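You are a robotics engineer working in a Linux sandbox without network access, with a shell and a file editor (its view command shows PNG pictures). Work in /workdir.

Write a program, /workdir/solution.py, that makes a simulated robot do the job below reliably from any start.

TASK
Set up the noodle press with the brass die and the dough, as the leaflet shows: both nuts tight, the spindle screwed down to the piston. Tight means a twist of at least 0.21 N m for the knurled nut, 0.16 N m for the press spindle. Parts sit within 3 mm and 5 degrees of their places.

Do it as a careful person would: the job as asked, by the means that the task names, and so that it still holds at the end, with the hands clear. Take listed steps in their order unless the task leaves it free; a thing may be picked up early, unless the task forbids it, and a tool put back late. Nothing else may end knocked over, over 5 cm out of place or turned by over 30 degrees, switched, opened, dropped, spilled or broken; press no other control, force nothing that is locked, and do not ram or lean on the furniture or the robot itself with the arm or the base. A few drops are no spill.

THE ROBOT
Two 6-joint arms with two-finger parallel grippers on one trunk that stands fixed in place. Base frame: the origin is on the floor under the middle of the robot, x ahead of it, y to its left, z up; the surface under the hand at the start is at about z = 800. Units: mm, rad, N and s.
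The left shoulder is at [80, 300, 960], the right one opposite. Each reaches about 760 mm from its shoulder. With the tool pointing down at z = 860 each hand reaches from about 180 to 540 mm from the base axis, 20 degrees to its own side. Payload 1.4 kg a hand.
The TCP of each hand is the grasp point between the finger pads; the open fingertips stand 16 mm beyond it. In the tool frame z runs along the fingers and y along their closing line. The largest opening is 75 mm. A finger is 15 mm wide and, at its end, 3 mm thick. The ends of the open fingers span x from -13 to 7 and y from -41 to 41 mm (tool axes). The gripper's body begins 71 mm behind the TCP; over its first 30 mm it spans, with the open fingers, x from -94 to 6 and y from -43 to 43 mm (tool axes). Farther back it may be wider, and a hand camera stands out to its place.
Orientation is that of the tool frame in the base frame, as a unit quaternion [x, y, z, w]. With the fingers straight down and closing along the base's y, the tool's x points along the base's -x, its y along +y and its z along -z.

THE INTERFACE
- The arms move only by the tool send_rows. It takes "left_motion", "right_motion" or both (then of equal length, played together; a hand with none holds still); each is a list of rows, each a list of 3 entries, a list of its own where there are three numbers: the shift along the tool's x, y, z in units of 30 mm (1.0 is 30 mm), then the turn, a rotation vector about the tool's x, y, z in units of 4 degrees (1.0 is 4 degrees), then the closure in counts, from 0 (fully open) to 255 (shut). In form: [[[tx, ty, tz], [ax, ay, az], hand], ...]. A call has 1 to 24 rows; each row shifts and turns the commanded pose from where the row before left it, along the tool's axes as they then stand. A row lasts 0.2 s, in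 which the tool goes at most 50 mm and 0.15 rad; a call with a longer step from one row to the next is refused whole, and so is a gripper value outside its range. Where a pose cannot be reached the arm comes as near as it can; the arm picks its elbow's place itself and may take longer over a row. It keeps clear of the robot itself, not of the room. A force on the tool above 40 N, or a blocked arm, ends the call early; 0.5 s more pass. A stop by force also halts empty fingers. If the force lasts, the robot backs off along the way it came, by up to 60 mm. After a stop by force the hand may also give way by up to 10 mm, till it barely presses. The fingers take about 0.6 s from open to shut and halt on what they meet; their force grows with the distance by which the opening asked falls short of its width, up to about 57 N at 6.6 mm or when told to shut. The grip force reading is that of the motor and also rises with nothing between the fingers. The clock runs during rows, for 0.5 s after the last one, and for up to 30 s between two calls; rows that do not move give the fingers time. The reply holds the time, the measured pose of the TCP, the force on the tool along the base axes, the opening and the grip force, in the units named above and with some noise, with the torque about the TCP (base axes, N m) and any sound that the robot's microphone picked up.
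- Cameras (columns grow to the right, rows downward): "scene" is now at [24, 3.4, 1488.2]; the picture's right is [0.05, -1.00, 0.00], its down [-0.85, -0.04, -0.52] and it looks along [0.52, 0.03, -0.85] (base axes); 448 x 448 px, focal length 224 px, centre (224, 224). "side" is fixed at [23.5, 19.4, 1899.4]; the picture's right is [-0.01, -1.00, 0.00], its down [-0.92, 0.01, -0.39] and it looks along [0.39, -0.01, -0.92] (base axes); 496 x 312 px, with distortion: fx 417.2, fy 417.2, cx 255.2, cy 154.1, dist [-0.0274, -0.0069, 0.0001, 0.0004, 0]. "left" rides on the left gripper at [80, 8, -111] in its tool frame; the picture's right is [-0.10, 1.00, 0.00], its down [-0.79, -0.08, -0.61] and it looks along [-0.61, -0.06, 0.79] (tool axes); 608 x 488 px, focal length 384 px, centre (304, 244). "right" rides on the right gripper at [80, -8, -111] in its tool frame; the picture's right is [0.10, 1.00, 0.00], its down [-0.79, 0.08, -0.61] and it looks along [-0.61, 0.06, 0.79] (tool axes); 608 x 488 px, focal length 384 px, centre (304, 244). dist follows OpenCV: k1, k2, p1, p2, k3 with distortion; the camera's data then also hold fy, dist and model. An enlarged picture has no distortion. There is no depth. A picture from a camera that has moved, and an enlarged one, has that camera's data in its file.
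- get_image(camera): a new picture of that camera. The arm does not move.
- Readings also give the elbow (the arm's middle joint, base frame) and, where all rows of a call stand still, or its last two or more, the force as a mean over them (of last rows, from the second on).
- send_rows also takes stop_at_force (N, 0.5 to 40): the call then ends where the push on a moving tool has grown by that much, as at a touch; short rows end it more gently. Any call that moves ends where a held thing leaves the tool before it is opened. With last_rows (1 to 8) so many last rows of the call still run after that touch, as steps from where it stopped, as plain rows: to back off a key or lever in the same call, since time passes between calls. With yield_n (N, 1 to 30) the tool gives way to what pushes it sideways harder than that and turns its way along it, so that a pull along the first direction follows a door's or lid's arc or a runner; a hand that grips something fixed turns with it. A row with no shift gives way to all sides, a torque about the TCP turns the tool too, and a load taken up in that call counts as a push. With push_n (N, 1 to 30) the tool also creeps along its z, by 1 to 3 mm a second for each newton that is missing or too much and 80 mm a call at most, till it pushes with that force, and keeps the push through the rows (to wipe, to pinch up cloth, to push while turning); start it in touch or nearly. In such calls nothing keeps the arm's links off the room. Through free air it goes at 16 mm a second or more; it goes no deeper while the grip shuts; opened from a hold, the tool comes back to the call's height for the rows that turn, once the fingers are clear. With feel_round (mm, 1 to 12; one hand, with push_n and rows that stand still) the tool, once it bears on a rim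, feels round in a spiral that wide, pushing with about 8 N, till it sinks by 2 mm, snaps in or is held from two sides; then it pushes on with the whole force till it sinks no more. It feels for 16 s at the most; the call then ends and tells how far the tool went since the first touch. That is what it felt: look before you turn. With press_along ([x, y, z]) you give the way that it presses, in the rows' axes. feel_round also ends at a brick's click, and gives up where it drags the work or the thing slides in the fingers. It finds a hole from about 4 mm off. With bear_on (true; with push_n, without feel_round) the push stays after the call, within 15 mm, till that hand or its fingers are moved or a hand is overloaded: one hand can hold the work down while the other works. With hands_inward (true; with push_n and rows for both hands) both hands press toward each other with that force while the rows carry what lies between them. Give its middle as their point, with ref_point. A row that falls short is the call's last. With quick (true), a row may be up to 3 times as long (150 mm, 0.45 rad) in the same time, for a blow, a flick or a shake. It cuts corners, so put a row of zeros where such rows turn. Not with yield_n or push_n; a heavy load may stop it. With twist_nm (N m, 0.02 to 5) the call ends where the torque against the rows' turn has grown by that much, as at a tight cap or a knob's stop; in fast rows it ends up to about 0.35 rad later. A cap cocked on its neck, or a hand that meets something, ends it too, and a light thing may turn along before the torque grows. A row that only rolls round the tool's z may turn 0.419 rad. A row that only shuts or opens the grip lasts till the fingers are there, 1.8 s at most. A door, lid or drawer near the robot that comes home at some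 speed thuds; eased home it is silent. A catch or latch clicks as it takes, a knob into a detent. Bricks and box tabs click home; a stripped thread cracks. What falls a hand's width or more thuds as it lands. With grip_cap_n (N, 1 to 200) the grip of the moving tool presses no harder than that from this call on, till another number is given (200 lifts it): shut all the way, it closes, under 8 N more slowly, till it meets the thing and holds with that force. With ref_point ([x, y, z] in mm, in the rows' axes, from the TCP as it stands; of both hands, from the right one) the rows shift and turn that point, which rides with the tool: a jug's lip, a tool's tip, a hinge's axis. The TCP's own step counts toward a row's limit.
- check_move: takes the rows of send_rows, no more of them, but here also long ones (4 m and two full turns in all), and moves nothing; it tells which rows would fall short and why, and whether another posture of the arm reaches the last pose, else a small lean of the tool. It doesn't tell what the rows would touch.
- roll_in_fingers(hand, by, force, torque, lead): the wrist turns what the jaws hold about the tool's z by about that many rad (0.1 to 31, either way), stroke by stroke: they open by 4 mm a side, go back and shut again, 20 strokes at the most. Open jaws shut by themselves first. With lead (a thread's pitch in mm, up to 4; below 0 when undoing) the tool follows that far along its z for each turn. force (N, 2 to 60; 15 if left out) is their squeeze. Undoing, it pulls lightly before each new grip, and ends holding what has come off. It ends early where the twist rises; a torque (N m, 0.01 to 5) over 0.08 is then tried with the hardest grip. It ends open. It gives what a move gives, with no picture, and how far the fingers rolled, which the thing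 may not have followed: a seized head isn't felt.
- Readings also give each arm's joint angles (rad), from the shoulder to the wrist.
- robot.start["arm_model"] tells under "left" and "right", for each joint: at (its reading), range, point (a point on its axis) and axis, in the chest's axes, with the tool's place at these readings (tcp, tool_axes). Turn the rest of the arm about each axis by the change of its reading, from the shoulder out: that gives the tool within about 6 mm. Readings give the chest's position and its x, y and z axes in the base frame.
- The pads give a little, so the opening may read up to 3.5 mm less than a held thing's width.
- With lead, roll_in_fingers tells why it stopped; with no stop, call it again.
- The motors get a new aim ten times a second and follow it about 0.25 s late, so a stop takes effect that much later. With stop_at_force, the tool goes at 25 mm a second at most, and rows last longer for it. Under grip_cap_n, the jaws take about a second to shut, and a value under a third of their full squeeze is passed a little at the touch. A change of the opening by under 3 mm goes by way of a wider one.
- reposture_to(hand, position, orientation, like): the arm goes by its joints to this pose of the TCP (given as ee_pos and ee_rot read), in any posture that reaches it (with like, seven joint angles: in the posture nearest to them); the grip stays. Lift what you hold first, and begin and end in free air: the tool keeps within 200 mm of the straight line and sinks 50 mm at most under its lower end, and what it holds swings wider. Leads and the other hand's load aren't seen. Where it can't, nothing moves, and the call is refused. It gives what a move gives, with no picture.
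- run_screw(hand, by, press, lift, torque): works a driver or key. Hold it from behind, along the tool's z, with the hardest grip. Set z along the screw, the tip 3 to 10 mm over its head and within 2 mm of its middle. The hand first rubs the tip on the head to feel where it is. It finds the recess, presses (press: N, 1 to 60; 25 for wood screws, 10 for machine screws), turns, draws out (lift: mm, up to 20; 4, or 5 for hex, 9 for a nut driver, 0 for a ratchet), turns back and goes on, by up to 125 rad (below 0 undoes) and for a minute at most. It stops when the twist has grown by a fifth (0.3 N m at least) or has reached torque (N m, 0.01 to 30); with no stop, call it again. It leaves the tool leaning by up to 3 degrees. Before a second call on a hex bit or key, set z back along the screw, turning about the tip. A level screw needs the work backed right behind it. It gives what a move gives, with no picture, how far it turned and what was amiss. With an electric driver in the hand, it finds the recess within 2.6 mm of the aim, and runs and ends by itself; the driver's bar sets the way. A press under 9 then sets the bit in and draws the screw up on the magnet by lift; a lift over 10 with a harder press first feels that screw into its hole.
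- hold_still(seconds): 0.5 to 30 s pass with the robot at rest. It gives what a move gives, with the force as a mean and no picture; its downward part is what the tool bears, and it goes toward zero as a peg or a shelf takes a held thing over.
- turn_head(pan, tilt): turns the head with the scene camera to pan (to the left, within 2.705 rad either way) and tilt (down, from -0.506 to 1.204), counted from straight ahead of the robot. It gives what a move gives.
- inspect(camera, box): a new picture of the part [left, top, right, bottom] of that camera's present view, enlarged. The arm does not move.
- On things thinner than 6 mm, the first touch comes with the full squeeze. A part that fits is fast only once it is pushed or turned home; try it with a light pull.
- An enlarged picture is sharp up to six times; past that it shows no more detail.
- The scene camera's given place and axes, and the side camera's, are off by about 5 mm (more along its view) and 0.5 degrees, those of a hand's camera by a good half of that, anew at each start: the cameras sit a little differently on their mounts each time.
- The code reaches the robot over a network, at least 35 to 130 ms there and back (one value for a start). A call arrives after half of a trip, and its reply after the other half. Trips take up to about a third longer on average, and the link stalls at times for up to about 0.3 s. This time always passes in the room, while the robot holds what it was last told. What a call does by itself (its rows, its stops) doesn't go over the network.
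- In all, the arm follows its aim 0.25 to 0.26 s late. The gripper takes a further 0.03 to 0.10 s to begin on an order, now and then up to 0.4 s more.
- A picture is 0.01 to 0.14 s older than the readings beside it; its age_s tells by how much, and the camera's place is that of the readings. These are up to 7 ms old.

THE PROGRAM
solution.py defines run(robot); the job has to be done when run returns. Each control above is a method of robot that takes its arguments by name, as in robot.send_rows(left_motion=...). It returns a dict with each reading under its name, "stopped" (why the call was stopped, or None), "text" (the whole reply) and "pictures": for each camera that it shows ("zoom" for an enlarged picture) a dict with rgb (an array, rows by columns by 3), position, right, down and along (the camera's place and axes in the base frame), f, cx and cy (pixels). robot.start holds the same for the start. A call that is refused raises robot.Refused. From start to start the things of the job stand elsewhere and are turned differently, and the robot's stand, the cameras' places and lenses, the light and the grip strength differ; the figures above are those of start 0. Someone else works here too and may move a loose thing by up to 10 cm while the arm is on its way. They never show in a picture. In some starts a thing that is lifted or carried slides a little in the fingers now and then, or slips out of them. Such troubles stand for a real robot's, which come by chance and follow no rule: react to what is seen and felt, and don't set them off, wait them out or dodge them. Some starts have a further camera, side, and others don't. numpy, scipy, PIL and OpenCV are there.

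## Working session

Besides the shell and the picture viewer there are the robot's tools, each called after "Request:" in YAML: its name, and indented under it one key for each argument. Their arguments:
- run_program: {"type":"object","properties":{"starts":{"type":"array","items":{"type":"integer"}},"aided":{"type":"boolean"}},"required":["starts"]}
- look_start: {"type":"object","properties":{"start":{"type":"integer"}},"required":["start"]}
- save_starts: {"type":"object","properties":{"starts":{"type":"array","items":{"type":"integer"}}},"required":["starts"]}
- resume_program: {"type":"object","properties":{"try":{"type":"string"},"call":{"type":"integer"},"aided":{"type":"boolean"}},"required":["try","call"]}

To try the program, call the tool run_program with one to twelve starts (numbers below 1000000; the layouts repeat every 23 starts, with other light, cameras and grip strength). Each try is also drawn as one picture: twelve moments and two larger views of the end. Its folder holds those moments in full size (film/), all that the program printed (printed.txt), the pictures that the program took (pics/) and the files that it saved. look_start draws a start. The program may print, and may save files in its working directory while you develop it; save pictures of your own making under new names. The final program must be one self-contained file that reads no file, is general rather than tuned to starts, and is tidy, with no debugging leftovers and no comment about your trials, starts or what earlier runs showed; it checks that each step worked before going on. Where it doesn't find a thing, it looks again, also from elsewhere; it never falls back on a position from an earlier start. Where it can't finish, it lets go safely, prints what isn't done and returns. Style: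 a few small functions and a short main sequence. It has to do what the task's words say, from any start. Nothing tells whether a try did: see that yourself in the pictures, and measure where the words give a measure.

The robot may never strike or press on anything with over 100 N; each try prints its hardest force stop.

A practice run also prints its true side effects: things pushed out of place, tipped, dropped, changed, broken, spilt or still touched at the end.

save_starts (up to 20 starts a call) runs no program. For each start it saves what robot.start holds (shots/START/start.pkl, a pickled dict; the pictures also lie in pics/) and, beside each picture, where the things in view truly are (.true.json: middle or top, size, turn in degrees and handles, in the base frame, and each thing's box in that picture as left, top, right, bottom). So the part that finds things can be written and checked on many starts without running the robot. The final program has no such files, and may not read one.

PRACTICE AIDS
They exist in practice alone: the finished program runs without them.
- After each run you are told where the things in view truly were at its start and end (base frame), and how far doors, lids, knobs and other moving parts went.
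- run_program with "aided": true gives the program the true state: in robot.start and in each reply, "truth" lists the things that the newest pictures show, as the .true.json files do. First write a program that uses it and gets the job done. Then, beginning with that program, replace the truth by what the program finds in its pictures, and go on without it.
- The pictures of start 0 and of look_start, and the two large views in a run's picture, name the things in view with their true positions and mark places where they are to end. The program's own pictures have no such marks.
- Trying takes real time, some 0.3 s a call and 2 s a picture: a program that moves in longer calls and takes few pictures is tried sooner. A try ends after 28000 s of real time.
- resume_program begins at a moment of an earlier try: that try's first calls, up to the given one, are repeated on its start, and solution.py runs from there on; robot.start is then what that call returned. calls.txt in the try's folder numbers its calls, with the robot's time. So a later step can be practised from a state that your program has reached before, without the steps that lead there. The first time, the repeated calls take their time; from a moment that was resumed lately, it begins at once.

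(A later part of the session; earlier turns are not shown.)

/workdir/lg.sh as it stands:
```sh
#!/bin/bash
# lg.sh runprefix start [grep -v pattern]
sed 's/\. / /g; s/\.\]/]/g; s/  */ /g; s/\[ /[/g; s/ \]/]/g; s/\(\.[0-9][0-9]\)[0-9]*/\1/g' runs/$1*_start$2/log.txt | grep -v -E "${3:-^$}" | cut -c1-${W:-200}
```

Request:
run_program:
  starts: [47,48,49,52,54,58,60,61,62,63,64,65]
  aided: true

```text
start 47: the program ran to its end; ended at 1877 s after 914 calls; force stops 1, the hardest at 40 N; side effects: none; picture: runs/023_start47/film.png
truly, at the start (base frame, mm): press stand middle [441.0, 107.0, 895.0], turned 178.0 degrees; round noodle die middle [268.0, 357.0, 810.0], turned 58.0 degrees; press barrel middle [277.0, 126.0, 842.0], turned -105.0 degrees; rice dough roll middle [216.0, 202.0, 824.0], turned 166.0 degrees; press piston middle [501.0, -14.0, 817.0], turned 120.0 degrees; press yoke middle [306.0, -69.0, 809.0], turned -99.0 degrees; knurled nut middle [467.0, -279.0, 808.0], turned -129.0 degrees; knurled nut middle [331.0, -203.0, 808.0], turned -170.0 degrees; press spindle middle [467.0, -129.0, 854.0], turned -74.0 degrees; dough board middle [410.0, 310.0, 804.0], turned -86.0 degrees; flat noodle die middle [300.0, 205.0, 810.0], turned -90.0 degrees; spindle block middle [467.0, -129.0, 822.0], turned -89.0 degrees; leaflet middle [662.0, 205.0, 933.0], turned -87.0 degrees; steel bowl middle [540.0, -545.0, 830.0], turned 90.0 degrees; tea towel middle [650.0, 568.0, 803.0]
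truly, at the end (base frame, mm): press stand middle [441.0, 107.0, 895.0], turned 178.0 degrees; round noodle die middle [441.0, 107.0, 889.0], turned 26.0 degrees; press barrel middle [441.0, 108.0, 931.0], turned -87.0 degrees; rice dough roll middle [440.0, 107.0, 913.0], turned 85.0 degrees; press piston middle [441.0, 107.0, 954.0], turned 117.0 degrees; press yoke middle [441.0, 106.0, 984.0], turned 178.0 degrees; knurled nut middle [373.0, 110.0, 991.0], turned -120.0 degrees; knurled nut middle [509.0, 104.0, 991.0], turned -149.0 degrees; press spindle middle [441.0, 106.0, 1015.0], turned -28.0 degrees; flat noodle die middle [300.0, 205.0, 810.0], turned -90.0 degrees; dough board middle [410.0, 310.0, 804.0], turned -86.0 degrees; spindle block middle [465.0, -132.0, 822.0], turned -89.0 degrees; leaflet middle [662.0, 205.0, 933.0], turned -87.0 degrees

start 48: the program ran to its end; ended at 1728 s after 808 calls; force stops 0; side effects: none; picture: runs/023_start48/film.png
truly, at the start (base frame, mm): press stand middle [447.0, -24.0, 895.0], turned -110.0 degrees; round noodle die middle [316.0, 290.0, 810.0], turned -86.0 degrees; press barrel middle [300.0, 125.0, 842.0], turned 11.0 degrees; rice dough roll middle [511.0, 278.0, 824.0], turned 124.0 degrees; press piston middle [509.0, 196.0, 817.0], turned 141.0 degrees; press yoke middle [265.0, -19.0, 809.0], turned -85.0 degrees; knurled nut middle [291.0, -157.0, 808.0], turned -92.0 degrees; knurled nut middle [436.0, -303.0, 808.0], turned -118.0 degrees; press spindle middle [470.0, -205.0, 854.0], turned -87.0 degrees; dough board middle [410.0, 310.0, 804.0], turned -86.0 degrees; spindle block middle [469.0, -205.0, 822.0], turned -102.0 degrees; flat noodle die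 middle [300.0, 205.0, 810.0], turned -90.0 degrees; steel bowl middle [540.0, -545.0, 830.0], turned 90.0 degrees; leaflet middle [696.0, 112.0, 933.0], turned -85.0 degrees; tea towel middle [650.0, 568.0, 803.0]; round chopping block middle [420.0, -710.0, 825.0], turned 90.0 degrees
truly, at the end (base frame, mm): press stand middle [448.0, -24.0, 895.0], turned -110.0 degrees; round noodle die middle [448.0, -24.0, 889.0], turned 174.0 degrees; press barrel middle [447.0, -24.0, 931.0], turned -6.0 degrees; rice dough roll middle [446.0, -23.0, 913.0], turned 83.0 degrees; press piston middle [448.0, -25.0, 954.0], turned 110.0 degrees; press yoke middle [447.0, -24.0, 984.0], turned -110.0 degrees; knurled nut middle [471.0, 40.0, 991.0], turned -117.0 degrees; knurled nut middle [424.0, -88.0, 991.0], turned -136.0 degrees; press spindle middle [447.0, -24.0, 1015.0], turned -33.0 degrees; flat noodle die middle [300.0, 205.0, 810.0], turned -90.0 degrees; dough board middle [410.0, 310.0, 804.0], turned -86.0 degrees; spindle block middle [467.0, -206.0, 822.0], turned -102.0 degrees

start 49: the program ran to its end; ended at 2180 s after 1141 calls; force stops 10, the hardest at 47 N; side effects: none; picture: runs/023_start49/film.png
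truly, at the start (base frame, mm): press stand middle [412.0, -61.0, 895.0], turned -85.0 degrees; round noodle die middle [285.0, 38.0, 810.0], turned -71.0 degrees; press barrel middle [544.0, 72.0, 842.0], turned -7.0 degrees; rice dough roll middle [255.0, 353.0, 824.0], turned 157.0 degrees; press piston middle [459.0, 123.0, 817.0], turned -76.0 degrees; press yoke middle [331.0, -407.0, 809.0], turned -99.0 degrees; knurled nut middle [235.0, -103.0, 808.0], turned 135.0 degrees; knurled nut middle [548.0, -59.0, 808.0], turned 63.0 degrees; press spindle middle [480.0, -289.0, 854.0], turned -57.0 degrees; dough board middle [410.0, 260.0, 804.0], turned -86.0 degrees; spindle block middle [480.0, -289.0, 822.0], turned -72.0 degrees; flat noodle die middle [300.0, 155.0, 810.0], turned -90.0 degrees; steel bowl middle [540.0, -595.0, 830.0], turned 90.0 degrees; tea towel middle [650.0, 518.0, 803.0]; leaflet middle [716.0, 103.0, 933.0], turned -82.0 degrees
truly, at the end (base frame, mm): press stand middle [406.0, -67.0, 895.0], turned -79.0 degrees; round noodle die middle [406.0, -67.0, 889.0], turned -80.0 degrees; press barrel middle [405.0, -68.0, 931.0], turned -14.0 degrees; rice dough roll middle [407.0, -68.0, 913.0], turned -169.0 degrees; press piston middle [405.0, -68.0, 954.0], turned -96.0 degrees; press yoke middle [406.0, -66.0, 984.0], turned -79.0 degrees; knurled nut middle [419.0, -134.0, 991.0], turned -15.0 degrees; knurled nut middle [393.0, 0.0, 991.0], turned 12.0 degrees; press spindle middle [310.0, -226.0, 807.0], turned 166.0 degrees; flat noodle die middle [300.0, 155.0, 810.0], turned -90.0 degrees; dough board middle [410.0, 260.0, 804.0], turned -86.0 degrees; spindle block middle [480.0, -289.0, 822.0], turned -72.0 degrees
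truly, parts that move: shiny gas stove cartridge lid turns from 0 (shut) to 105 (open) degrees: -0 at the start, -0 to -0 on the way, -0 at the end
trouble: the spindle does not take on its thread
trouble: the grip on the spindle missed
trouble: the grip on the spindle missed
trouble: no hand can bring the spindle
trouble: no hand can bring the spindle
trouble: no hand can bring the spindle
not done: spindle

start 52: the program ran to its end; ended at 1887 s after 863 calls; force stops 0; side effects: none; picture: runs/023_start52/film.png
truly, at the start (base frame, mm): press stand middle [441.0, -59.0, 895.0], turned -78.0 degrees; round noodle die middle [526.0, 123.0, 810.0], turned 171.0 degrees; press barrel middle [422.0, 98.0, 842.0], turned 66.0 degrees; rice dough roll middle [267.0, -40.0, 824.0], turned -89.0 degrees; press piston middle [493.0, 213.0, 817.0], turned -173.0 degrees; press yoke middle [328.0, -378.0, 809.0], turned 118.0 degrees; knurled nut middle [368.0, -198.0, 808.0], turned -15.0 degrees; knurled nut middle [533.0, -206.0, 808.0], turned -62.0 degrees; press spindle middle [566.0, -290.0, 854.0], turned -82.0 degrees; dough board middle [410.0, 210.0, 804.0], turned -86.0 degrees; spindle block middle [566.0, -290.0, 822.0], turned -97.0 degrees; flat noodle die middle [300.0, 105.0, 810.0], turned -90.0 degrees; tea towel middle [650.0, 468.0, 803.0]; leaflet middle [699.0, 43.0, 933.0], turned -96.0 degrees
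truly, at the end (base frame, mm): press stand middle [441.0, -59.0, 895.0], turned -78.0 degrees; round noodle die middle [441.0, -59.0, 889.0], turned 133.0 degrees; press barrel middle [442.0, -60.0, 931.0], turned 60.0 degrees; rice dough roll middle [441.0, -59.0, 913.0], turned -91.0 degrees; press piston middle [441.0, -59.0, 954.0], turned 151.0 degrees; press yoke middle [440.0, -59.0, 984.0], turned 102.0 degrees; knurled nut middle [427.0, 7.0, 991.0], turned -45.0 degrees; knurled nut middle [455.0, -126.0, 991.0], turned -65.0 degrees; press spindle middle [440.0, -59.0, 1015.0], turned -41.0 degrees; flat noodle die middle [300.0, 105.0, 810.0], turned -90.0 degrees; dough board middle [410.0, 210.0, 804.0], turned -86.0 degrees; spindle block middle [564.0, -290.0, 822.0], turned -97.0 degrees
truly, parts that move: shiny gas stove cartridge lid turns from 0 (shut) to 105 (open) degrees: -0 at the start, -0 to -0 on the way, -0 at the end
trouble: the dough is not where it was
trouble: the dough is not where it was

start 54: the program ran to its end; ended at 1746 s after 929 calls; force stops 0; side effects: none; picture: runs/023_start54/film.png
truly, at the start (base frame, mm): press stand middle [433.0, -30.0, 895.0], turned 0.0 degrees; round noodle die middle [257.0, 334.0, 810.0], turned -122.0 degrees; press barrel middle [495.0, 105.0, 842.0], turned -79.0 degrees; rice dough roll middle [386.0, 333.0, 824.0], turned 94.0 degrees; press piston middle [419.0, 132.0, 817.0], turned -93.0 degrees; press yoke middle [304.0, -229.0, 809.0], turned 77.0 degrees; knurled nut middle [487.0, -449.0, 808.0], turned -146.0 degrees; knurled nut middle [604.0, -374.0, 808.0], turned -39.0 degrees; press spindle middle [479.0, -291.0, 854.0], turned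 -40.0 degrees; spindle block middle [479.0, -291.0, 822.0], turned -55.0 degrees; dough board middle [410.0, 210.0, 804.0], turned -86.0 degrees; flat noodle die middle [300.0, 105.0, 810.0], turned -90.0 degrees; tea towel middle [650.0, 468.0, 803.0]; steel bowl middle [540.0, -645.0, 830.0], turned 90.0 degrees; leaflet middle [672.0, -14.0, 933.0], turned -87.0 degrees
truly, at the end (base frame, mm): press stand middle [433.0, -30.0, 895.0], turned 0.0 degrees; round noodle die middle [433.0, -30.0, 889.0], turned -143.0 degrees; press barrel middle [433.0, -30.0, 931.0], turned -99.0 degrees; rice dough roll middle [434.0, -30.0, 913.0], turned 44.0 degrees; press piston middle [433.0, -30.0, 954.0], turned -103.0 degrees; press yoke middle [432.0, -30.0, 984.0], turned 180.0 degrees; knurled nut middle [501.0, -30.0, 991.0], turned -141.0 degrees; knurled nut middle [365.0, -30.0, 991.0], turned -41.0 degrees; press spindle middle [432.0, -30.0, 1015.0], turned -29.0 degrees; dough board middle [410.0, 210.0, 804.0], turned -86.0 degrees; flat noodle die middle [300.0, 105.0, 810.0], turned -90.0 degrees; spindle block middle [478.0, -290.0, 822.0], turned -55.0 degrees
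truly, parts that move: shiny gas stove cartridge lid turns from 0 (shut) to 105 (open) degrees: -0 at the start, -0 to -0 on the way, -0 at the end
trouble: the right hand finds no free way

start 58: the program ran to its end; ended at 1835 s after 930 calls; force stops 0; side effects: none; picture: runs/023_start58/film.png
truly, at the start (base frame, mm): press stand middle [504.0, 50.0, 895.0], turned 64.0 degrees; round noodle die middle [321.0, 1.0, 810.0], turned -88.0 degrees; press barrel middle [545.0, 223.0, 842.0], turned 82.0 degrees; rice dough roll middle [314.0, 113.0, 824.0], turned -147.0 degrees; press piston middle [372.0, 355.0, 817.0], turned 76.0 degrees; press yoke middle [361.0, -162.0, 809.0], turned 149.0 degrees; knurled nut middle [443.0, -336.0, 808.0], turned -72.0 degrees; knurled nut middle [286.0, -277.0, 808.0], turned -124.0 degrees; press spindle middle [597.0, -203.0, 854.0], turned -83.0 degrees; dough board middle [460.0, 310.0, 804.0], turned -86.0 degrees; flat noodle die middle [350.0, 205.0, 810.0], turned -90.0 degrees; spindle block middle [597.0, -203.0, 822.0], turned -98.0 degrees; steel bowl middle [590.0, -545.0, 830.0], turned 90.0 degrees; leaflet middle [742.0, 158.0, 933.0], turned -86.0 degrees; tea towel middle [700.0, 568.0, 803.0]
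truly, at the end (base frame, mm): press stand middle [505.0, 50.0, 895.0], turned 64.0 degrees; round noodle die middle [504.0, 50.0, 889.0], turned -130.0 degrees; press barrel middle [504.0, 49.0, 931.0], turned 67.0 degrees; rice dough roll middle [505.0, 48.0, 913.0], turned -104.0 degrees; press piston middle [504.0, 50.0, 954.0], turned 80.0 degrees; press yoke middle [505.0, 49.0, 984.0], turned -116.0 degrees; knurled nut middle [475.0, -11.0, 991.0], turned -83.0 degrees; knurled nut middle [534.0, 111.0, 991.0], turned -113.0 degrees; press spindle middle [505.0, 49.0, 1015.0], turned -33.0 degrees; flat noodle die middle [350.0, 205.0, 810.0], turned -90.0 degrees; dough board middle [460.0, 310.0, 804.0], turned -86.0 degrees; spindle block middle [594.0, -203.0, 822.0], turned -98.0 degrees
truly, parts that move: shiny gas stove cartridge lid turns from 0 (shut) to 105 (open) degrees: -0 at the start, -0 to -0 on the way, -0 at the end

start 60: the program ran to its end; ended at 1889 s after 940 calls; force stops 0; side effects: none; picture: runs/023_start60/film.png
truly, at the start (base frame, mm): press stand middle [531.0, 100.0, 895.0], turned -91.0 degrees; round noodle die middle [366.0, 374.0, 810.0], turned -148.0 degrees; press barrel middle [398.0, 88.0, 842.0], turned 150.0 degrees; rice dough roll middle [586.0, 315.0, 824.0], turned -127.0 degrees; press piston middle [394.0, -1.0, 817.0], turned -120.0 degrees; press yoke middle [414.0, -200.0, 809.0], turned 104.0 degrees; knurled nut middle [332.0, -77.0, 808.0], turned -148.0 degrees; knurled nut middle [347.0, -289.0, 808.0], turned -91.0 degrees; press spindle middle [558.0, -169.0, 854.0], turned -63.0 degrees; flat noodle die middle [400.0, 205.0, 810.0], turned -90.0 degrees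; dough board middle [510.0, 310.0, 804.0], turned -86.0 degrees; spindle block middle [558.0, -169.0, 822.0], turned -78.0 degrees; steel bowl middle [640.0, -545.0, 830.0], turned 90.0 degrees; leaflet middle [795.0, 137.0, 933.0], turned -70.0 degrees; round chopping block middle [520.0, -710.0, 825.0], turned 90.0 degrees; tea towel middle [750.0, 568.0, 803.0]
truly, at the end (base frame, mm): press stand middle [535.0, 97.0, 895.0], turned -87.0 degrees; round noodle die middle [535.0, 97.0, 889.0], turned 116.0 degrees; press barrel middle [535.0, 97.0, 931.0], turned 143.0 degrees; rice dough roll middle [535.0, 98.0, 913.0], turned -145.0 degrees; press piston middle [536.0, 96.0, 954.0], turned -100.0 degrees; press yoke middle [536.0, 96.0, 984.0], turned 93.0 degrees; knurled nut middle [538.0, 29.0, 991.0], turned -179.0 degrees; knurled nut middle [531.0, 165.0, 991.0], turned -26.0 degrees; press spindle middle [536.0, 96.0, 1015.0], turned -22.0 degrees; flat noodle die middle [400.0, 205.0, 810.0], turned -90.0 degrees; dough board middle [510.0, 310.0, 804.0], turned -86.0 degrees; spindle block middle [555.0, -169.0, 822.0], turned -78.0 degrees
trouble: the yoke is not where it was
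trouble: the left hand cannot reach

start 61: the program ran to its end; ended at 1867 s after 954 calls; force stops 0; side effects: none; picture: runs/023_start61/film.png
truly, at the start (base frame, mm): press stand middle [450.0, -94.0, 895.0], turned 10.0 degrees; round noodle die middle [301.0, 189.0, 810.0], turned -149.0 degrees; press barrel middle [406.0, -274.0, 842.0], turned 171.0 degrees; rice dough roll middle [576.0, 50.0, 821.0], turned -87.0 degrees; press piston middle [546.0, 145.0, 817.0], turned -143.0 degrees; press yoke middle [357.0, -434.0, 809.0], turned -94.0 degrees; knurled nut middle [497.0, -249.0, 808.0], turned 31.0 degrees; knurled nut middle [287.0, -43.0, 808.0], turned 148.0 degrees; press spindle middle [456.0, -376.0, 854.0], turned -55.0 degrees; spindle block middle [456.0, -376.0, 822.0], turned -70.0 degrees; flat noodle die middle [300.0, 55.0, 810.0], turned -90.0 degrees; dough board middle [493.0, 47.0, 804.0], turned -92.0 degrees; tea towel middle [650.0, 418.0, 803.0]; leaflet middle [726.0, -37.0, 933.0], turned -90.0 degrees; steel bowl middle [540.0, -695.0, 830.0], turned 90.0 degrees
truly, at the end (base frame, mm): press stand middle [450.0, -94.0, 895.0], turned 10.0 degrees; round noodle die middle [450.0, -94.0, 889.0], turned 177.0 degrees; press barrel middle [450.0, -95.0, 931.0], turned -169.0 degrees; rice dough roll middle [449.0, -96.0, 913.0], turned -40.0 degrees; press piston middle [450.0, -95.0, 954.0], turned -172.0 degrees; press yoke middle [449.0, -95.0, 984.0], turned 10.0 degrees; knurled nut middle [383.0, -106.0, 991.0], turned 5.0 degrees; knurled nut middle [517.0, -82.0, 991.0], turned 47.0 degrees; press spindle middle [449.0, -95.0, 1015.0], turned -35.0 degrees; flat noodle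 die middle [300.0, 55.0, 810.0], turned -90.0 degrees; spindle block middle [456.0, -377.0, 822.0], turned -70.0 degrees; dough board middle [493.0, 47.0, 804.0], turned -92.0 degrees
trouble: the barrel is not where it was

start 62: the program ran to its end; ended at 1683 s after 868 calls; force stops 0; side effects: none; picture: runs/023_start62/film.png
truly, at the start (base frame, mm): press stand middle [448.0, 50.0, 895.0], turned 178.0 degrees; round noodle die middle [436.0, 206.0, 810.0], turned -65.0 degrees; press barrel middle [498.0, 390.0, 842.0], turned -71.0 degrees; rice dough roll middle [403.0, 419.0, 824.0], turned 60.0 degrees; press piston middle [415.0, -90.0, 817.0], turned -132.0 degrees; press yoke middle [303.0, -217.0, 809.0], turned 74.0 degrees; knurled nut middle [291.0, 29.0, 808.0], turned 92.0 degrees; knurled nut middle [314.0, -46.0, 808.0], turned 169.0 degrees; press spindle middle [527.0, -171.0, 854.0], turned -69.0 degrees; dough board middle [410.0, 310.0, 804.0], turned -86.0 degrees; flat noodle die middle [300.0, 205.0, 810.0], turned -90.0 degrees; spindle block middle [527.0, -171.0, 822.0], turned -84.0 degrees; leaflet middle [658.0, 173.0, 933.0], turned -88.0 degrees; steel bowl middle [540.0, -545.0, 830.0], turned 90.0 degrees; tea towel middle [650.0, 568.0, 803.0]; round chopping block middle [420.0, -710.0, 825.0], turned 90.0 degrees
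truly, at the end (base frame, mm): press stand middle [448.0, 49.0, 895.0], turned 178.0 degrees; round noodle die middle [448.0, 50.0, 889.0], turned -78.0 degrees; press barrel middle [448.0, 50.0, 931.0], turned -111.0 degrees; rice dough roll middle [447.0, 50.0, 913.0], turned 6.0 degrees; press piston middle [448.0, 51.0, 954.0], turned -121.0 degrees; press yoke middle [448.0, 50.0, 984.0], turned 178.0 degrees; knurled nut middle [380.0, 51.0, 991.0], turned 70.0 degrees; knurled nut middle [516.0, 48.0, 991.0], turned 138.0 degrees; press spindle middle [448.0, 50.0, 1015.0], turned -30.0 degrees; flat noodle die middle [300.0, 205.0, 810.0], turned -90.0 degrees; dough board middle [410.0, 310.0, 804.0], turned -86.0 degrees; spindle block middle [527.0, -171.0, 822.0], turned -84.0 degrees
truly, parts that move: shiny gas stove cartridge lid turns from 0 (shut) to 105 (open) degrees: -0 at the start, -0 to -0 on the way, -0 at the end

start 63: the program ran to its end; ended at 1807 s after 885 calls; force stops 0; side effects: none; picture: runs/023_start63/film.png
truly, at the start (base frame, mm): press stand middle [471.0, -12.0, 895.0], turned -105.0 degrees; round noodle die middle [341.0, 248.0, 810.0], turned -166.0 degrees; press barrel middle [577.0, 138.0, 842.0], turned -86.0 degrees; rice dough roll middle [545.0, 225.0, 824.0], turned 179.0 degrees; press piston middle [429.0, 164.0, 817.0], turned -54.0 degrees; press yoke middle [395.0, -341.0, 809.0], turned 123.0 degrees; knurled nut middle [316.0, -33.0, 808.0], turned 10.0 degrees; knurled nut middle [411.0, -197.0, 808.0], turned -20.0 degrees; press spindle middle [491.0, -177.0, 854.0], turned -81.0 degrees; dough board middle [460.0, 260.0, 804.0], turned -86.0 degrees; spindle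 block middle [491.0, -177.0, 822.0], turned -96.0 degrees; flat noodle die middle [350.0, 155.0, 810.0], turned -90.0 degrees; steel bowl middle [590.0, -595.0, 830.0], turned 90.0 degrees; tea towel middle [700.0, 518.0, 803.0]; leaflet middle [739.0, 28.0, 933.0], turned -90.0 degrees
truly, at the end (base frame, mm): press stand middle [471.0, -12.0, 895.0], turned -105.0 degrees; round noodle die middle [471.0, -12.0, 889.0], turned 99.0 degrees; press barrel middle [471.0, -13.0, 931.0], turned -91.0 degrees; rice dough roll middle [472.0, -14.0, 913.0], turned 137.0 degrees; press piston middle [471.0, -12.0, 954.0], turned -70.0 degrees; press yoke middle [472.0, -12.0, 984.0], turned 75.0 degrees; knurled nut middle [490.0, 53.0, 991.0], turned -16.0 degrees; knurled nut middle [453.0, -78.0, 991.0], turned -62.0 degrees; press spindle middle [472.0, -12.0, 1015.0], turned -38.0 degrees; flat noodle die middle [350.0, 155.0, 810.0], turned -90.0 degrees; dough board middle [460.0, 260.0, 804.0], turned -86.0 degrees; spindle block middle [490.0, -178.0, 822.0], turned -96.0 degrees

start 64: the program ran to its end; ended at 1887 s after 943 calls; force stops 0; side effects: none; picture: runs/023_start64/film.png
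truly, at the start (base frame, mm): press stand middle [467.0, 61.0, 895.0], turned 61.0 degrees; round noodle die middle [260.0, 8.0, 810.0], turned -76.0 degrees; press barrel middle [512.0, 236.0, 842.0], turned 33.0 degrees; rice dough roll middle [225.0, 131.0, 824.0], turned -164.0 degrees; press piston middle [311.0, -81.0, 817.0], turned -157.0 degrees; press yoke middle [266.0, -220.0, 809.0], turned -59.0 degrees; knurled nut middle [413.0, -150.0, 808.0], turned 96.0 degrees; knurled nut middle [354.0, -405.0, 808.0], turned -25.0 degrees; press spindle middle [607.0, -200.0, 854.0], turned -100.0 degrees; dough board middle [410.0, 260.0, 804.0], turned -86.0 degrees; flat noodle die middle [300.0, 155.0, 810.0], turned -90.0 degrees; spindle block middle [607.0, -200.0, 822.0], turned -115.0 degrees; steel bowl middle [540.0, -595.0, 830.0], turned 90.0 degrees; tea towel middle [650.0, 518.0, 803.0]; leaflet middle [717.0, 111.0, 933.0], turned -82.0 degrees
truly, at the end (base frame, mm): press stand middle [466.0, 61.0, 895.0], turned 61.0 degrees; round noodle die middle [466.0, 62.0, 889.0], turned -95.0 degrees; press barrel middle [467.0, 61.0, 931.0], turned 17.0 degrees; rice dough roll middle [465.0, 61.0, 913.0], turned 104.0 degrees; press piston middle [466.0, 61.0, 954.0], turned -125.0 degrees; press yoke middle [466.0, 62.0, 984.0], turned 61.0 degrees; knurled nut middle [434.0, 2.0, 991.0], turned 42.0 degrees; knurled nut middle [499.0, 121.0, 991.0], turned -1.0 degrees; press spindle middle [466.0, 62.0, 1015.0], turned -35.0 degrees; flat noodle die middle [300.0, 155.0, 810.0], turned -90.0 degrees; dough board middle [410.0, 260.0, 804.0], turned -86.0 degrees; spindle block middle [603.0, -201.0, 822.0], turned -115.0 degrees
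truly, parts that move: shiny gas stove cartridge lid turns from 0 (shut) to 105 (open) degrees: -0 at the start, -0 to -0 on the way, -0 at the end

start 65: the program ran to its end; ended at 1244 s after 694 calls; force stops 0; side effects: none; picture: runs/023_start65/film.png
truly, at the start (base frame, mm): press stand middle [370.0, -28.0, 895.0], turned -91.0 degrees; round noodle die middle [250.0, 284.0, 810.0], turned -156.0 degrees; press barrel middle [503.0, 192.0, 842.0], turned -6.0 degrees; rice dough roll middle [547.0, 38.0, 824.0], turned -77.0 degrees; press piston middle [409.0, 159.0, 817.0], turned 154.0 degrees; press yoke middle [254.0, 5.0, 809.0], turned -85.0 degrees; knurled nut middle [378.0, -304.0, 808.0], turned 30.0 degrees; knurled nut middle [515.0, -108.0, 808.0], turned 79.0 degrees; press spindle middle [371.0, -200.0, 854.0], turned -76.0 degrees; dough board middle [410.0, 260.0, 804.0], turned -86.0 degrees; spindle block middle [371.0, -200.0, 822.0], turned -91.0 degrees; flat noodle die middle [300.0, 155.0, 810.0], turned -90.0 degrees; steel bowl middle [540.0, -595.0, 830.0], turned 90.0 degrees; tea towel middle [650.0, 518.0, 803.0]; leaflet middle [724.0, 67.0, 933.0], turned -95.0 degrees
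truly, at the end (base frame, mm): press stand middle [370.0, -28.0, 895.0], turned -91.0 degrees; round noodle die middle [370.0, -28.0, 889.0], turned -157.0 degrees; press barrel middle [370.0, -28.0, 931.0], turned -47.0 degrees; rice dough roll middle [371.0, -29.0, 913.0], turned -74.0 degrees; press piston middle [370.0, -28.0, 954.0], turned 124.0 degrees; press yoke middle [371.0, -29.0, 984.0], turned -91.0 degrees; knurled nut middle [369.0, -96.0, 991.0], turned 15.0 degrees; knurled nut middle [371.0, 40.0, 991.0], turned 60.0 degrees; press spindle middle [371.0, -200.0, 854.0], turned -76.0 degrees; flat noodle die middle [300.0, 155.0, 810.0], turned -90.0 degrees; dough board middle [410.0, 260.0, 804.0], turned -86.0 degrees; spindle block middle [371.0, -200.0, 822.0], turned -91.0 degrees
truly, parts that move: shiny gas stove cartridge lid turns from 0 (shut) to 105 (open) degrees: -0 at the start, -0 to -0 on the way, -0 at the end
trouble: the right hand finds no free way
trouble: no hand can bring the spindle
trouble: no hand can bring the spindle
trouble: no hand can bring the spindle
trouble: no hand can bring the spindle
trouble: no hand can bring the spindle
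trouble: no hand can bring the spindle
not done: spindle
```

```bash
cd /workdir; for s in 47 48 49 52 54 58 60 61 62 63 64 65; do echo "== $s"; W=170 ./lg.sh 023 $s | grep -E "WRONG|PRINT|STOP [a-z]|SOUND|TEXT|STRAIN|ASIDE|LOOK" | grep -v -E "twist|torque" | cut -d' ' -f2- | tr '\n' '|' | sed 's/#[0-9]* //g; s/STRAIN/S/g; s/after //g' | cut -c1-900; echo; done
```

```text
== 47
16 WRONG nut True 164.0 0 [331.0, -203.0, 808.0] 0|16 WRONG second nut True 164.0 0 [331.0, -203.0, 808.0] 0|180 WRONG nut True 163.0 0 [331.0, -203.0, 808.0] 0|180 WRONG second nut True 163.0 0 [331.0, -203.0, 808.0] 0|244 WRONG nut True 162.0 0 [331.0, -203.0, 808.0] 0|244 WRONG second nut True 162.0 0 [331.0, -203.0, 808.0] 0|325 WRONG nut True 159.0 0 [331.0, -203.0, 808.0] 0|325 WRONG second nut True 159.0 0 [331.0, -203.0, 808.0] 0|388 WRONG nut True 158.0 0 [331.0, -203.0, 808.0] 0|388 WRONG second nut True 158.0 0 [331.0, -203.0, 808.0] 0|490 WRONG nut True 156.0 0 [331.0, -203.0, 808.0] 0|490 WRONG second nut True 156.0 0 [331.0, -203.0, 808.0] 0|865 S 0.55 -9 27.9|1238 STOP stopped in row 3 (left hand): the force on the tool passed its limit a|1291 S 0.52 -1 27.7|1868 S 0.54 -0 55.8|

== 48
17 WRONG nut True 210.0 0 [291.0, -157.0, 808.0] 0|17 WRONG second nut True 210.0 0 [291.0, -157.0, 808.0] 0|137 WRONG nut True 207.0 0 [291.0, -157.0, 808.0] 0|137 WRONG second nut True 207.0 0 [291.0, -157.0, 808.0] 0|227 WRONG nut True 207.0 0 [291.0, -157.0, 808.0] 0|227 WRONG second nut True 207.0 0 [291.0, -157.0, 808.0] 0|291 WRONG nut True 207.0 0 [291.0, -157.0, 808.0] 0|291 WRONG second nut True 207.0 0 [291.0, -157.0, 808.0] 0|355 WRONG nut True 207.0 0 [291.0, -157.0, 808.0] 0|355 WRONG second nut True 207.0 0 [291.0, -157.0, 808.0] 0|440 WRONG nut True 207.0 0 [291.0, -157.0, 808.0] 0|440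 WRONG second nut True 207.0 0 [291.0, -157.0, 808.0] 0|842 S 0.49 -13 28.1|1257 S 0.52 -13 28.6|1719 S 0.92 -3 55.7|

== 49
801 S 0.53 -14 28.3|1102 STOP stopped in row 3 (right hand): the force on the tool passed its limit |1187 S 0.51 -16 28.1|1666 PRINT trouble: the spindle does not take on its thread|1675 ASIDE spindle|1774 STOP stopped in row 5 (right hand): the force on the tool passed its limit |1798 STOP stopped in row 5 (right hand): the force on the tool passed its limit |1801 STOP stopped in row 6 (right hand): the force on the tool passed its limit |1804 STOP stopped in row 7 (right hand): the arm was blocked (forearm on somethi|1806 STOP stopped in row 5 (right hand): the arm was blocked (forearm on somethi|1827 STOP stopped in row 6 (right hand): the arm was blocked (forearm on somethi|1830 STOP stopped in row 5 (right hand): the arm was blocked (forearm on somethi|1832 STOP stopped in row 6 (right hand): the arm was blocked (forearm on somethi|1835 STOP stopped in row 6 (right hand): the arm wa

== 52
16 WRONG dough True 170.0 0 [267.0, -40.0, 824.0] 0|16 WRONG nut True 163.0 0 [368.0, -198.0, 808.0] 0|16 WRONG second nut True 163.0 0 [368.0, -198.0, 808.0] 0|141 WRONG dough True 171.0 0 [267.0, -40.0, 824.0] 0|141 WRONG nut True 164.0 0 [368.0, -198.0, 808.0] 0|141 WRONG second nut True 164.0 0 [368.0, -198.0, 808.0] 0|226 WRONG dough False 265.0 0 [267.0, -40.0, 824.0] 0|226 WRONG nut True 164.0 0 [368.0, -198.0, 808.0] 0|226 WRONG second nut True 164.0 0 [368.0, -198.0, 808.0] 0|226 LOOK AROUND dough|287 PRINT trouble: the dough is not where it was|297 WRONG dough False 266.0 0 [267.0, -40.0, 824.0] 0|297 WRONG nut True 165.0 0 [368.0, -198.0, 808.0] 0|297 WRONG second nut True 165.0 0 [368.0, -198.0, 808.0] 0|297 LOOK AROUND dough|348 PRINT trouble: the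 dough is not where it was|357 WRONG dough False 266.0 0 [267.0, -40.0, 824.0] 0|357 WRONG nut True 165.0 0 [368.0, -198.0, 808.0]

== 54
81 PRINT trouble: the right hand finds no free way|845 S 0.50 -6 28.5|1283 S 0.49 -10 28.9|1507 S 0.13 -11 15.1|1737 S 0.79 -2 55.6|

== 58
1000 S 0.51 -3 27.8|1378 S 0.48 -12 28.9|1826 S 0.54 -7 55.4|

== 60
16 WRONG nut True 207.0 0 [332.0, -77.0, 808.0] 0|16 WRONG second nut True 207.0 0 [332.0, -77.0, 808.0] 0|140 WRONG nut True 209.0 0 [332.0, -77.0, 808.0] 0|140 WRONG second nut True 209.0 0 [332.0, -77.0, 808.0] 0|211 WRONG nut True 209.0 0 [332.0, -77.0, 808.0] 0|211 WRONG second nut True 209.0 0 [332.0, -77.0, 808.0] 0|288 WRONG nut True 209.0 0 [332.0, -77.0, 808.0] 0|288 WRONG second nut True 209.0 0 [332.0, -77.0, 808.0] 0|354 WRONG nut True 210.0 0 [332.0, -77.0, 808.0] 0|354 WRONG second nut True 210.0 0 [332.0, -77.0, 808.0] 0|377 PRINT trouble: the yoke is not where it was|389 WRONG nut True 210.0 0 [332.0, -77.0, 808.0] 0|389 WRONG second nut True 210.0 0 [332.0, -77.0, 808.0] 0|498 WRONG nut True 210.0 0 [332.0, -77.0, 808.0] 0|498 WRONG second nut True 210.0 0 [332.0, -77.0, 808.0] 0|550 PRINT trouble: the left hand cannot reach|552 ASIDE nut|956 S 0.59 -12 28.1|1369 S 0.50

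== 61
162 PRINT trouble: the barrel is not where it was|171 WRONG second nut True 604.0 0 [497.0, -249.0, 808.0] 0|845 S 0.50 -3 28.2|1195 S 0.49 -14 27.3|1858 S 0.93 -6 55.4|

== 62
799 S 0.48 -13 28.4|1225 S 0.51 -20 28.1|1674 S 0.70 -0 55.8|

== 63
864 S 0.66 -11 27.6|1237 S 0.49 -9 27.6|1644 S 0.14 -11 56.5|1797 S 0.72 -2 55.6|

== 64
16 WRONG nut True 254.0 0 [413.0, -150.0, 808.0] 0|16 WRONG second nut True 254.0 0 [413.0, -150.0, 808.0] 0|129 WRONG nut True 257.0 0 [413.0, -150.0, 808.0] 0|129 WRONG second nut True 257.0 0 [413.0, -150.0, 808.0] 0|210 WRONG nut True 259.0 0 [413.0, -150.0, 808.0] 0|210 WRONG second nut True 259.0 0 [413.0, -150.0, 808.0] 0|281 WRONG nut True 261.0 0 [413.0, -150.0, 808.0] 0|281 WRONG second nut True 261.0 0 [413.0, -150.0, 808.0] 0|334 WRONG nut True 262.0 0 [413.0, -150.0, 808.0] 0|334 WRONG second nut True 262.0 0 [413.0, -150.0, 808.0] 0|554 WRONG nut True 263.0 0 [413.0, -150.0, 808.0] 0|554 WRONG second nut True 263.0 0 [413.0, -150.0, 808.0] 0|981 S 0.49 -11 28.4|1355 S 0.50 -15 27.5|1877 S 0.59 -11 55.2|

== 65
16 WRONG spindle True 727.0 -8 [371.0, -200.0, 854.0] 0|76 PRINT trouble: the right hand finds no free way|84 WRONG spindle True 644.0 -7 [371.0, -200.0, 854.0] 0|208 WRONG spindle True 693.0 -5 [371.0, -200.0, 854.0] 0|276 WRONG spindle True 693.0 -5 [371.0, -200.0, 854.0] 0|338 WRONG spindle True 693.0 -5 [371.0, -200.0, 854.0] 0|397 WRONG spindle True 693.0 -5 [371.0, -200.0, 854.0] 0|489 WRONG spindle True 692.0 -5 [371.0, -200.0, 854.0] 0|848 S 0.49 -13 27.2|854 WRONG spindle True 691.0 -5 [371.0, -200.0, 854.0] 0|1195 S 0.50 -8 28.0|1200 WRONG spindle True 691.0 -5 [371.0, -200.0, 854.0] 0|1200 PRINT trouble: no hand can bring the spindle|1200 WRONG spindle True 691.0 -5 [371.0, -200.0, 854.0] 0|1200 PRINT trouble: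 no hand can bring the spindle|1200 WRONG spindle True 691.0 -5 [371.0, -200.0, 854.0] 0|1200 PRINT trouble: no hand can bring the spindle|1200 WRONG spindle True 691.0 -
```

```bash
cd /workdir; W=190 ./lg.sh 023 49 | awk '/CHECKPOINT spindle/{p=1} p' | head -120
```

```text
 1190 #613 CHECKPOINT spindle_613
 1194 #623 SURVEY 2s unknown []
 1194 #624 PLAN spindle 0.84 right 35 
 1194 #625 fit 199 l f383 stand+ q 0.51 own 0.58 z 0.7 [0.1 -0 -0] [0.1 -0 -0]
 1200 #626 grip 75 -> 74.9 0.1 F [0.8 0.6 0.6]
 1203 #628 fit 200 r f383 spindle q 0.45 own 0.45 z 1.0W [0 -1.9 1]
 1207 #630 fit 201 r f383 spindle q 0.49 own 0.49 z 1.3 [1 -0.6 -0.2] [1.2 1 1.1 0.8]
 1212 #633 lower 3 [-1.2 0.4 -0.6]
 1212 #634 fit 202 r f383 spindle q 0.27 own 0.27 z 2.1 [1 -1.5 0.2] [1 0.8 0.5]
 1214 #635 grip 60 -> 60.3 0.0 F [-1.1 0 0.3]
 1216 #636 grip 0 -> 55.3 54.0 F [-1.8 0 1.3]
 1218 #638 fit 203 r f383 spindle q 0.55 own 0.55 z 0.3 [-1.6 0.3 0.2] [1.5 1.6 1 0.6 0.5]
 1223 #640 fit 204 r f383 spindle+ q 0.54 own 0.45 z 2.1 [-0 0.1 -0] [0.1 2.4 2.2] [-1 -0 -0.5 0.5 0.2 0.6 0.2 -11.8]
 1223 #641 fit 205 s f1060 spindle+ q 0.62 own 0.74 z 1.7 [-1.5 -0.3 1] [-0 0 -0]
 1223 #642 fit 206 l f1340 spindle+ q 0.53 own 0.42 z 0.8W [0.5 -0.6 -0.7] [0.1 -0 0] [0.2]
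 1230 #644 fit 207 r f383 spindle+ q 0.46 own 0.46 z 1.6 [0.3 0.2 0.1] [-0.2 0.1 0.3] [-0.1 0.1 -0.8 -0.6 -0.4 -0.5 -0.1]
 1230 #645 fit 208 s f1060 spindle+ q 0.64 own 0.71 z 1.0 [1.4 0.6 -0.7] [0 -0 0]
 1230 #646 fit 209 l f1609 spindle+ q 0.52 own 0.59 z 1.0W [-2.3 -0.6 1] [0 0 0] [6.2 -10.1 -1.9 -1.2 -1.1 -0.9]
 1251 #655 line_up 9 6.8 -> 1.9
 1251 #656 fit 210 r f383 spindle+ q 0.52 own 0.77 z 1.8W [0.4 -3.6 0.3] [0.1 0.6 0.6] [0 0.5 -0.1 -0.2 -0.2 -0.4 -0.4 -0.4]
 1251 #657 fit 211 s f1060 spindle+ q 0.65 own 0.30 z 1.0 [2.1 0.6 -1.2] [0 -0 0]
 1251 #658 fit 212 l f1767 spindle+ q 0.49 own 0.42 z 1.3W [-0.8 3.7 1.9] [0 -0 -0] [-11.2 7.6 6.6 -0.5 -0.1]
 1264 #661 line_up 3 4.0 -> 0.7
 1264 #662 fit 213 r f383 spindle+ q 0.53 own 0.87 z 1.3W [0.5 -2.7 0.8] [0.1 0.2 0.5] [0.8 0.4 0.9 0.4 0.4 0.4 -8.3 -9.6]
 1264 #663 fit 214 s f1075 spindle+ q 0.64 own 0.39 z 1.0 [1.3 0.3 -0.7] [0 -0 0]
 1264 #664 fit 215 l f1741 spindle+ q 0.49 own 0.39 z 1.3W [1.8 3.2 0.3] [-0 -0 0] [-8.9 10.4 9.6 3.5]
 1286 #673 line_up 9 3.0 -> 10.2
 1286 #674 fit 216 r f383 spindle+ q 0.56 own 0.75 z 1.6W [0.4 -2.5 -1.5] [-1.2 -0.2 -0.8] [-0.4 -0.5 -1.1 15.2 4.8 -0.9 -0.5 -0.5]
 1286 #675 fit 217 s f1060 spindle+ q 0.66 own 0.40 z 1.3W [6.7 2.5 -1.5] [0 -0 0.1]
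 1286 #676 fit 218 l f1717 spindle+ q 0.51 own 0.40 z 0.6 [0.4 1.2 0.4] [-0 0 0] [-0.4 9 8.9 -1.4]
 1309 #685 line_up 9 2.8 -> 1.6
 1309 #686 fit 219 r f383 spindle+ q 0.56 own 0.70 z 1.5W [0.1 -1 0.4] [0 2 2.6] [-0.4 -0.4 0.5 -0.6 5.3 -12 -1 -0.5]
 1309 #687 fit 220 s f1060 spindle+ q 0.65 own 0.79 z 0.8W [1.9 0.7 -0.5] [0 0 0.1]
 1309 #688 fit 221 l f1340 spindle+ q 0.50 own 0.69 z 0.6 [-0.1 -1 -0.1] [0 0 0] [-0.5 -0.2]
 1309 #688 HOVER [4 -4.7 228.7] tilt 3.0
 1309 #689 TRUTH ('indle', [405.0, -63.0], -26.0, 3, 1029.0)
 1319 #690 rise -44.4 did -38.2 [-3.9 -3 3]
 1322 #691 swing 10 did -30 M 0.06 
 1324 #692 rise 20.0 did 8.6 [1.4 0.5 0.5]
 1324 #693 fit 222 r f383 spindle+ q 0.59 own 0.82 z 2.8 [0.2 1.1 -0] [0.2 2.9 2.7] [-0.2 0 -0.2 0 0 -0.6 -0.1 0]
 1324 #694 fit 223 s f1060 spindle+ q 0.67 own 0.55 z 0.8W [-0.9 -1.2 0.4] [0 -0 0.1]
 1324 #695 fit 224 l f1690 spindle+ q 0.50 own 0.50 z 1.7W [0.4 -0.4 0] [-0 -0 0] [8.8 8 0.5 0.8]
 1334 #697 fit 225 r f383 spindle+ q 0.27 own 0.64 z 2.9W [0.1 -0.8 0.4] [2.6 -3.3 -3.6] [0.2 0.5 0.5 0.9 -21 -20.1 -14.6 0.9]
 1334 #698 fit 226 s f1060 spindle+ q 0.11 own 0.47 z 0.5 [0 0 0] [0 0 0]
 1334 #699 fit 227 l f1741 spindle+ q 0.21 own 0.59 z 1.3W [-4.5 -2.5 1.5] [0.1 -0 -0.1] [-8.8 -2.4 -8.8 0.4 0.5]
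 1356 #708 line_up 9 7.8 -> 1.6
 1356 #709 fit 228 r f383 spindle+ q 0.26 own 0.61 z 2.4W [-0.8 3.9 -5] [0.6 -1.8 -2.4] [0.9 0.5 0.9 1.9 -23.2 -23.1 0.6 0.4]
 1356 #710 fit 229 s f1075 spindle+ q 0.11 own 0.69 z 0.6W [0 0 0] [0 0 0]
 1356 #711 fit 230 l f1609 spindle+ q 0.19 own 0.38 z 1.7W [0 0 0] [0 0 0]
 1380 #720 line_up 9 2.0 -> 3.2
 1380 #721 fit 231 r f383 spindle+ q 0.25 own 0.68 z 1.4 [-0 0.1 -1.2] [0.8 -0.8 -0.9] [0.9 0.8 1.1 0 -23.2 -4.2 0.5 0.6]
 1380 #722 fit 232 s f1060 spindle+ q 0.12 own 0.73 z 0.7W [0 0 0] [0 0 0]
 1380 #723 fit 233 l f1728 spindle+ q 0.16 own 0.24 z 1.2 [0 0 0] [0 0 0]
 1398 #729 line_up 6 2.7 -> 0.2
 1398 #730 fit 234 r f383 spindle+ q 0.26 own 0.69 z 1.2 [0 0.1 -0.9] [0.8 -0.2 -0.1] [-1 0.8 0.8 0.2 -23.2 -8.9 0.6 0.2]
 1398 #731 fit 235 s f1060 spindle+ q 0.10 own 0.47 z 1.3 [0 0 0] [0 0 0]
 1398 #732 fit 236 l f1717 spindle+ q 0.20 own 0.41 z 2.2W [0 0 0] [0 0 0]
 1412 #736 line_up 4 1.7 -> 0.8
 1412 #737 fit 237 r f383 spindle+ q 0.29 own 0.70 z 0.9 [0 0.1 -0.6] [0.4 -0 0] [0.8 0.8 0.2 -23.2 -9.7 0.8 0.2]
 1412 #738 fit 238 s f1060 spindle+ q 0.11 own 0.50 z 1.7 [0 0 0] [0 0 0]
 1412 #739 fit 239 l f1715 spindle+ q 0.22 own 0.29 z 2.7W [0.9 -3.7 -2.2] [0.2 0.5 0.5] [-9.4 6.9 8.1 0.5 -1 -0.6]
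 1412 #739 HOVER [-0.3 1.1 191.2] tilt 2.0
 1412 #740 TRUTH ('indle', [413.0, -60.0], -32.0, 3, 993.0)
 1420 #741 rise -6.9 did -0.6 [-3 -1.8 3.9]
 1428 #743 swing 10 did -30 M 0.04 
 1430 #744 rise 20.0 did 9.3 [2 0.6 0.3]
 1430 #745 fit 240 r f383 spindle+ q 0.49 own 0.76 z 3.1W [-0.5 4.3 0.1] [6.3 1.1 -0.6] [0.6 8.2 0.9 0.4 1.1 1.4 1.2]
 1430 #746 fit 241 s f1060 spindle+ q 0.10 own 0.06 z 0.2 [0 0 0] [0 0 0]
 1430 #747 fit 242 l f1767 spindle+ q 0.21 own 0.09 z 1.1 [1.2 -0.5 -0.4] [0 0 0] [0 0.4 9.8 0]
 1442 #749 fit 243 r f383 spindle+ q 0.36 own 0.67 z 4.8 [0.1 -0.1 -0.4] [6.1 -1.9 -1.2] [0.6 0.5 0.5 0.8 -8.7 -23.2 -0.8 0.2]
 1442 #750 fit 244 s f1060 spindle+ q 0.10 own 0.36 z 1.2W [0 0 0] [0 0 0]
 1442 #751 fit 245 l f1687 spindle+ q 0.17 own 0.02 z 1.0 [0 0 0] [0 0 0]
 1468 #760 line_up 9 6.9 -> 2.6
 1468 #761 fit 246 r f383 spindle+ q 0.31 own 0.66 z 5.0 [0 0 -0.2] [3.9 -0.3 0.2] [0.6 0.6 0.6 -4.7 -23.1 -15.3 0.6 0.5]
 1468 #762 fit 247 s f1075 spindle+ q 0.10 own 0.33 z 0.9W [0 0 0] [0 0 0]
 1468 #763 fit 248 l f1690 spindle+ q 0.22 own 0.25 z 1.6W [-1.8 -4.1 -0.3] [-0.1 0.1 0.2] [-0.2 -2.2]
 1479 #765 line_up 2 5.0 -> 0.4
 1479 #766 fit 249 r f383 spindle+ q 0.52 own 0.65 z 2.3W [-1 4.1 2] [2.5 -1.7 -2.4] [-0.1 0 -0.1 -14.4 -23.2 1.1 -0.5 -0.1]
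 1479 #767 fit 250 s f1060 spindle+ q 0.10 own 0.45 z 1.1 [0 0 0] [0 0 0]
 1479 #768 fit 251 l f1440 spindle+ q 0.26 own 0.41 z 1.9W [-5.5 -6 1.8] [0 0 0] [8.1 7.8 5.4 4.8]
 1495 #773 line_up 5 2.0 -> 0.6
 1495 #774 fit 252 r f383 spindle+ q 0.45 own 0.64 z 2.9W [-0.7 7.3 -1.2] [3.5 -0.2 -0.6] [0.5 0.6 -5.4 -23.2 -15 0.5 0.5]
 1495 #775 fit 253 s f1060 spindle+ q 0.10 own 0.28 z 0.5 [0 0 0] [0 0 0]
 1495 #776 fit 254 l f1687 spindle+ q 0.22 own 0.20 z 1.6W [-4.9 -3.3 2.4] [0 -0 0] [4 -13.2 -5.9]
 1509 #779 line_up 3 8.2 -> 0.3
 1509 #780 fit 255 r f383 spindle+ q 0.53 own 0.67 z 2.1W [-1.1 3.9 5.1] [2 -1.2 -1.7] [0.4 0.9 -23.2 -23.2 -0.5 0 0.1]
 1509 #781 fit 256 s f1060 spindle+ q 0.10 own 0.23 z 0.6 [0 0 0] [0 0 0]
 1509 #782 fit 257 l f1451 spindle+ q 0.25 own 0.31 z 1.8W [5.4 -5.7 -6.3] [-0.1 -0 0] [3.9]
 1509 #782 HOVER [-9.7 8.1 215.7] tilt 9.3
 1509 #783 TRUTH ('indle', [408.0, -50.0], -32.0, 2, 1016.0)
 1519 #784 rise -31.4 did -34.1 [-0.6 -0.3 -0.8]
 1527 #786 swing 10 did -29 M 0.05 
 1529 #787 rise 20.0 did 11.7 [0.9 1.3 -0.4]
 1529 #788 fit 258 r f383 spindle+ q 0.41 own 0.80 z 4.3 [-0.4 5.1 -1.4] [1.3 1.4 1] [-0.4 -0.4 -0.1 -0.1 -0.4 10.2 -2.1 0.8]
 1529 #789 fit 259 s f1060 spindle+ q 0.11 own 0.50 z 0.3 [0 0 0] [0 0 0]
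 1529 #790 fit 260 l f1750 spindle+ q 0.23 own 0.20 z 0.5 [-0 -0 0.1] [-0 0 0] [1.2 25.1 1 0.6]
 1543 #792 fit 261 r f383 spindle+ q 0.39 own 0.62 z 5.0 [-0.1 -0.5 -0.3] [5.9 -2.4 -2] [-0.8 -0.8 -0.8 -0.5 -1.9 -23.2 -10.6 -0.1]
 1543 #793 fit 262 s f1060 spindle+ q 0.11 own 0.42 z 1.5 [0 0 0] [0 0 0]
 1543 #794 fit 263 l f1654 spindle+ q 0.24 own 0.26 z 1.3W [-3.1 -2.6 1.3] [-0.1 0 0.1] [9.8 -0.6 -1.2]
 1561 #799 line_up 5 3.7 -> 0.5
 1561 #800 fit 264 r f383 spindle+ q 0.52 own 0.65 z 3.5W [0.6 3.3 -4.3] [5.2 -1.1 -1.4] [0.4 0.5 0.5 -3 -23.2 -7 0.4]
 1561 #801 fit 265 s f1060 spindle+ q 0.10 own 0.27 z 0.4 [0 0 0] [0 0 0]
 1561 #802 fit 266 l f1429 spindle+ q 0.25 own 0.20 z 1.6W [-2.2 -4.8 -0.1] [-0.1 -0 0] [-4.2 -4.4 -4.4]
 1586 #811 line_up 9 5.1 -> 3.7
 1586 #812 fit 267 r f383 spindle+ q 0.36 own 0.68 z 2.5W [-0.2 5.3 -0.3] [4 -0.9 -1] [0.6 0.6 0.5 -12 -19 -0.1 0.6]
 1586 #813 fit 268 s f1060 spindle+ q 0.10 own 0.25 z 0.4 [0 0 0] [0 0 0]
 1586 #814 fit 269 l f1750 spindle+ q 0.24 own 0.43 z 2.1W [-7.5 -3.5 4] [-0.1 0 0] [-2.1 5.9 12.4 0.5]
 1614 #823 line_up 9 7.0 -> 6.4
 1614 #824 fit 270 r f383 spindle+ q 0.29 own 0.71 z 1.9W [-0.6 5.4 -1.2] [-1 -0.4 -1.7] [2.9 1.5 1.8]
 1614 #825 fit 271 s f1060 spindle+ q 0.09 own 0.14 z 0.5 [0 0 0] [0 0 0]
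 1614 #826 fit 272 l f1754 spindle+ q 0.22 own 0.49 z 1.1W [-2.5 -1.7 1.1] [-0.2 0 0.1] [-0.9 -6.5 -3 -4.4 22.6]
 1642 #835 line_up 9 5.4 -> 8.2
 1642 #836 fit 273 r f383 spindle+ q 0.23 own 0.77 z 1.4W [-0.6 2.6 0.1] [-0.2 1 -0] []
 1642 #837 fit 274 s f1060 spindle+ q 0.09 own 0.03 z 0.3 [0 0 0] [0 0 0]
 1642 #838 fit 275 l f1767 spindle+ q 0.19 own 0.59 z 0.9W [0 0 0] [0 0 0]
 1642 #838 HOVER [-2.1 8.7 130.6] tilt 8.4
 1642 #839 TRUTH ('indle', [428.0, -49.0], -29.0, 9, 928.0)
 1655 #840 rise 53.7 did 44.5 [1.8 1.2 0.1]
 1663 #842 swing 10 did -29 M 0.05 
 1666 #843 rise 20.0 did 11.2 [2.4 1.5 -1.1]
```

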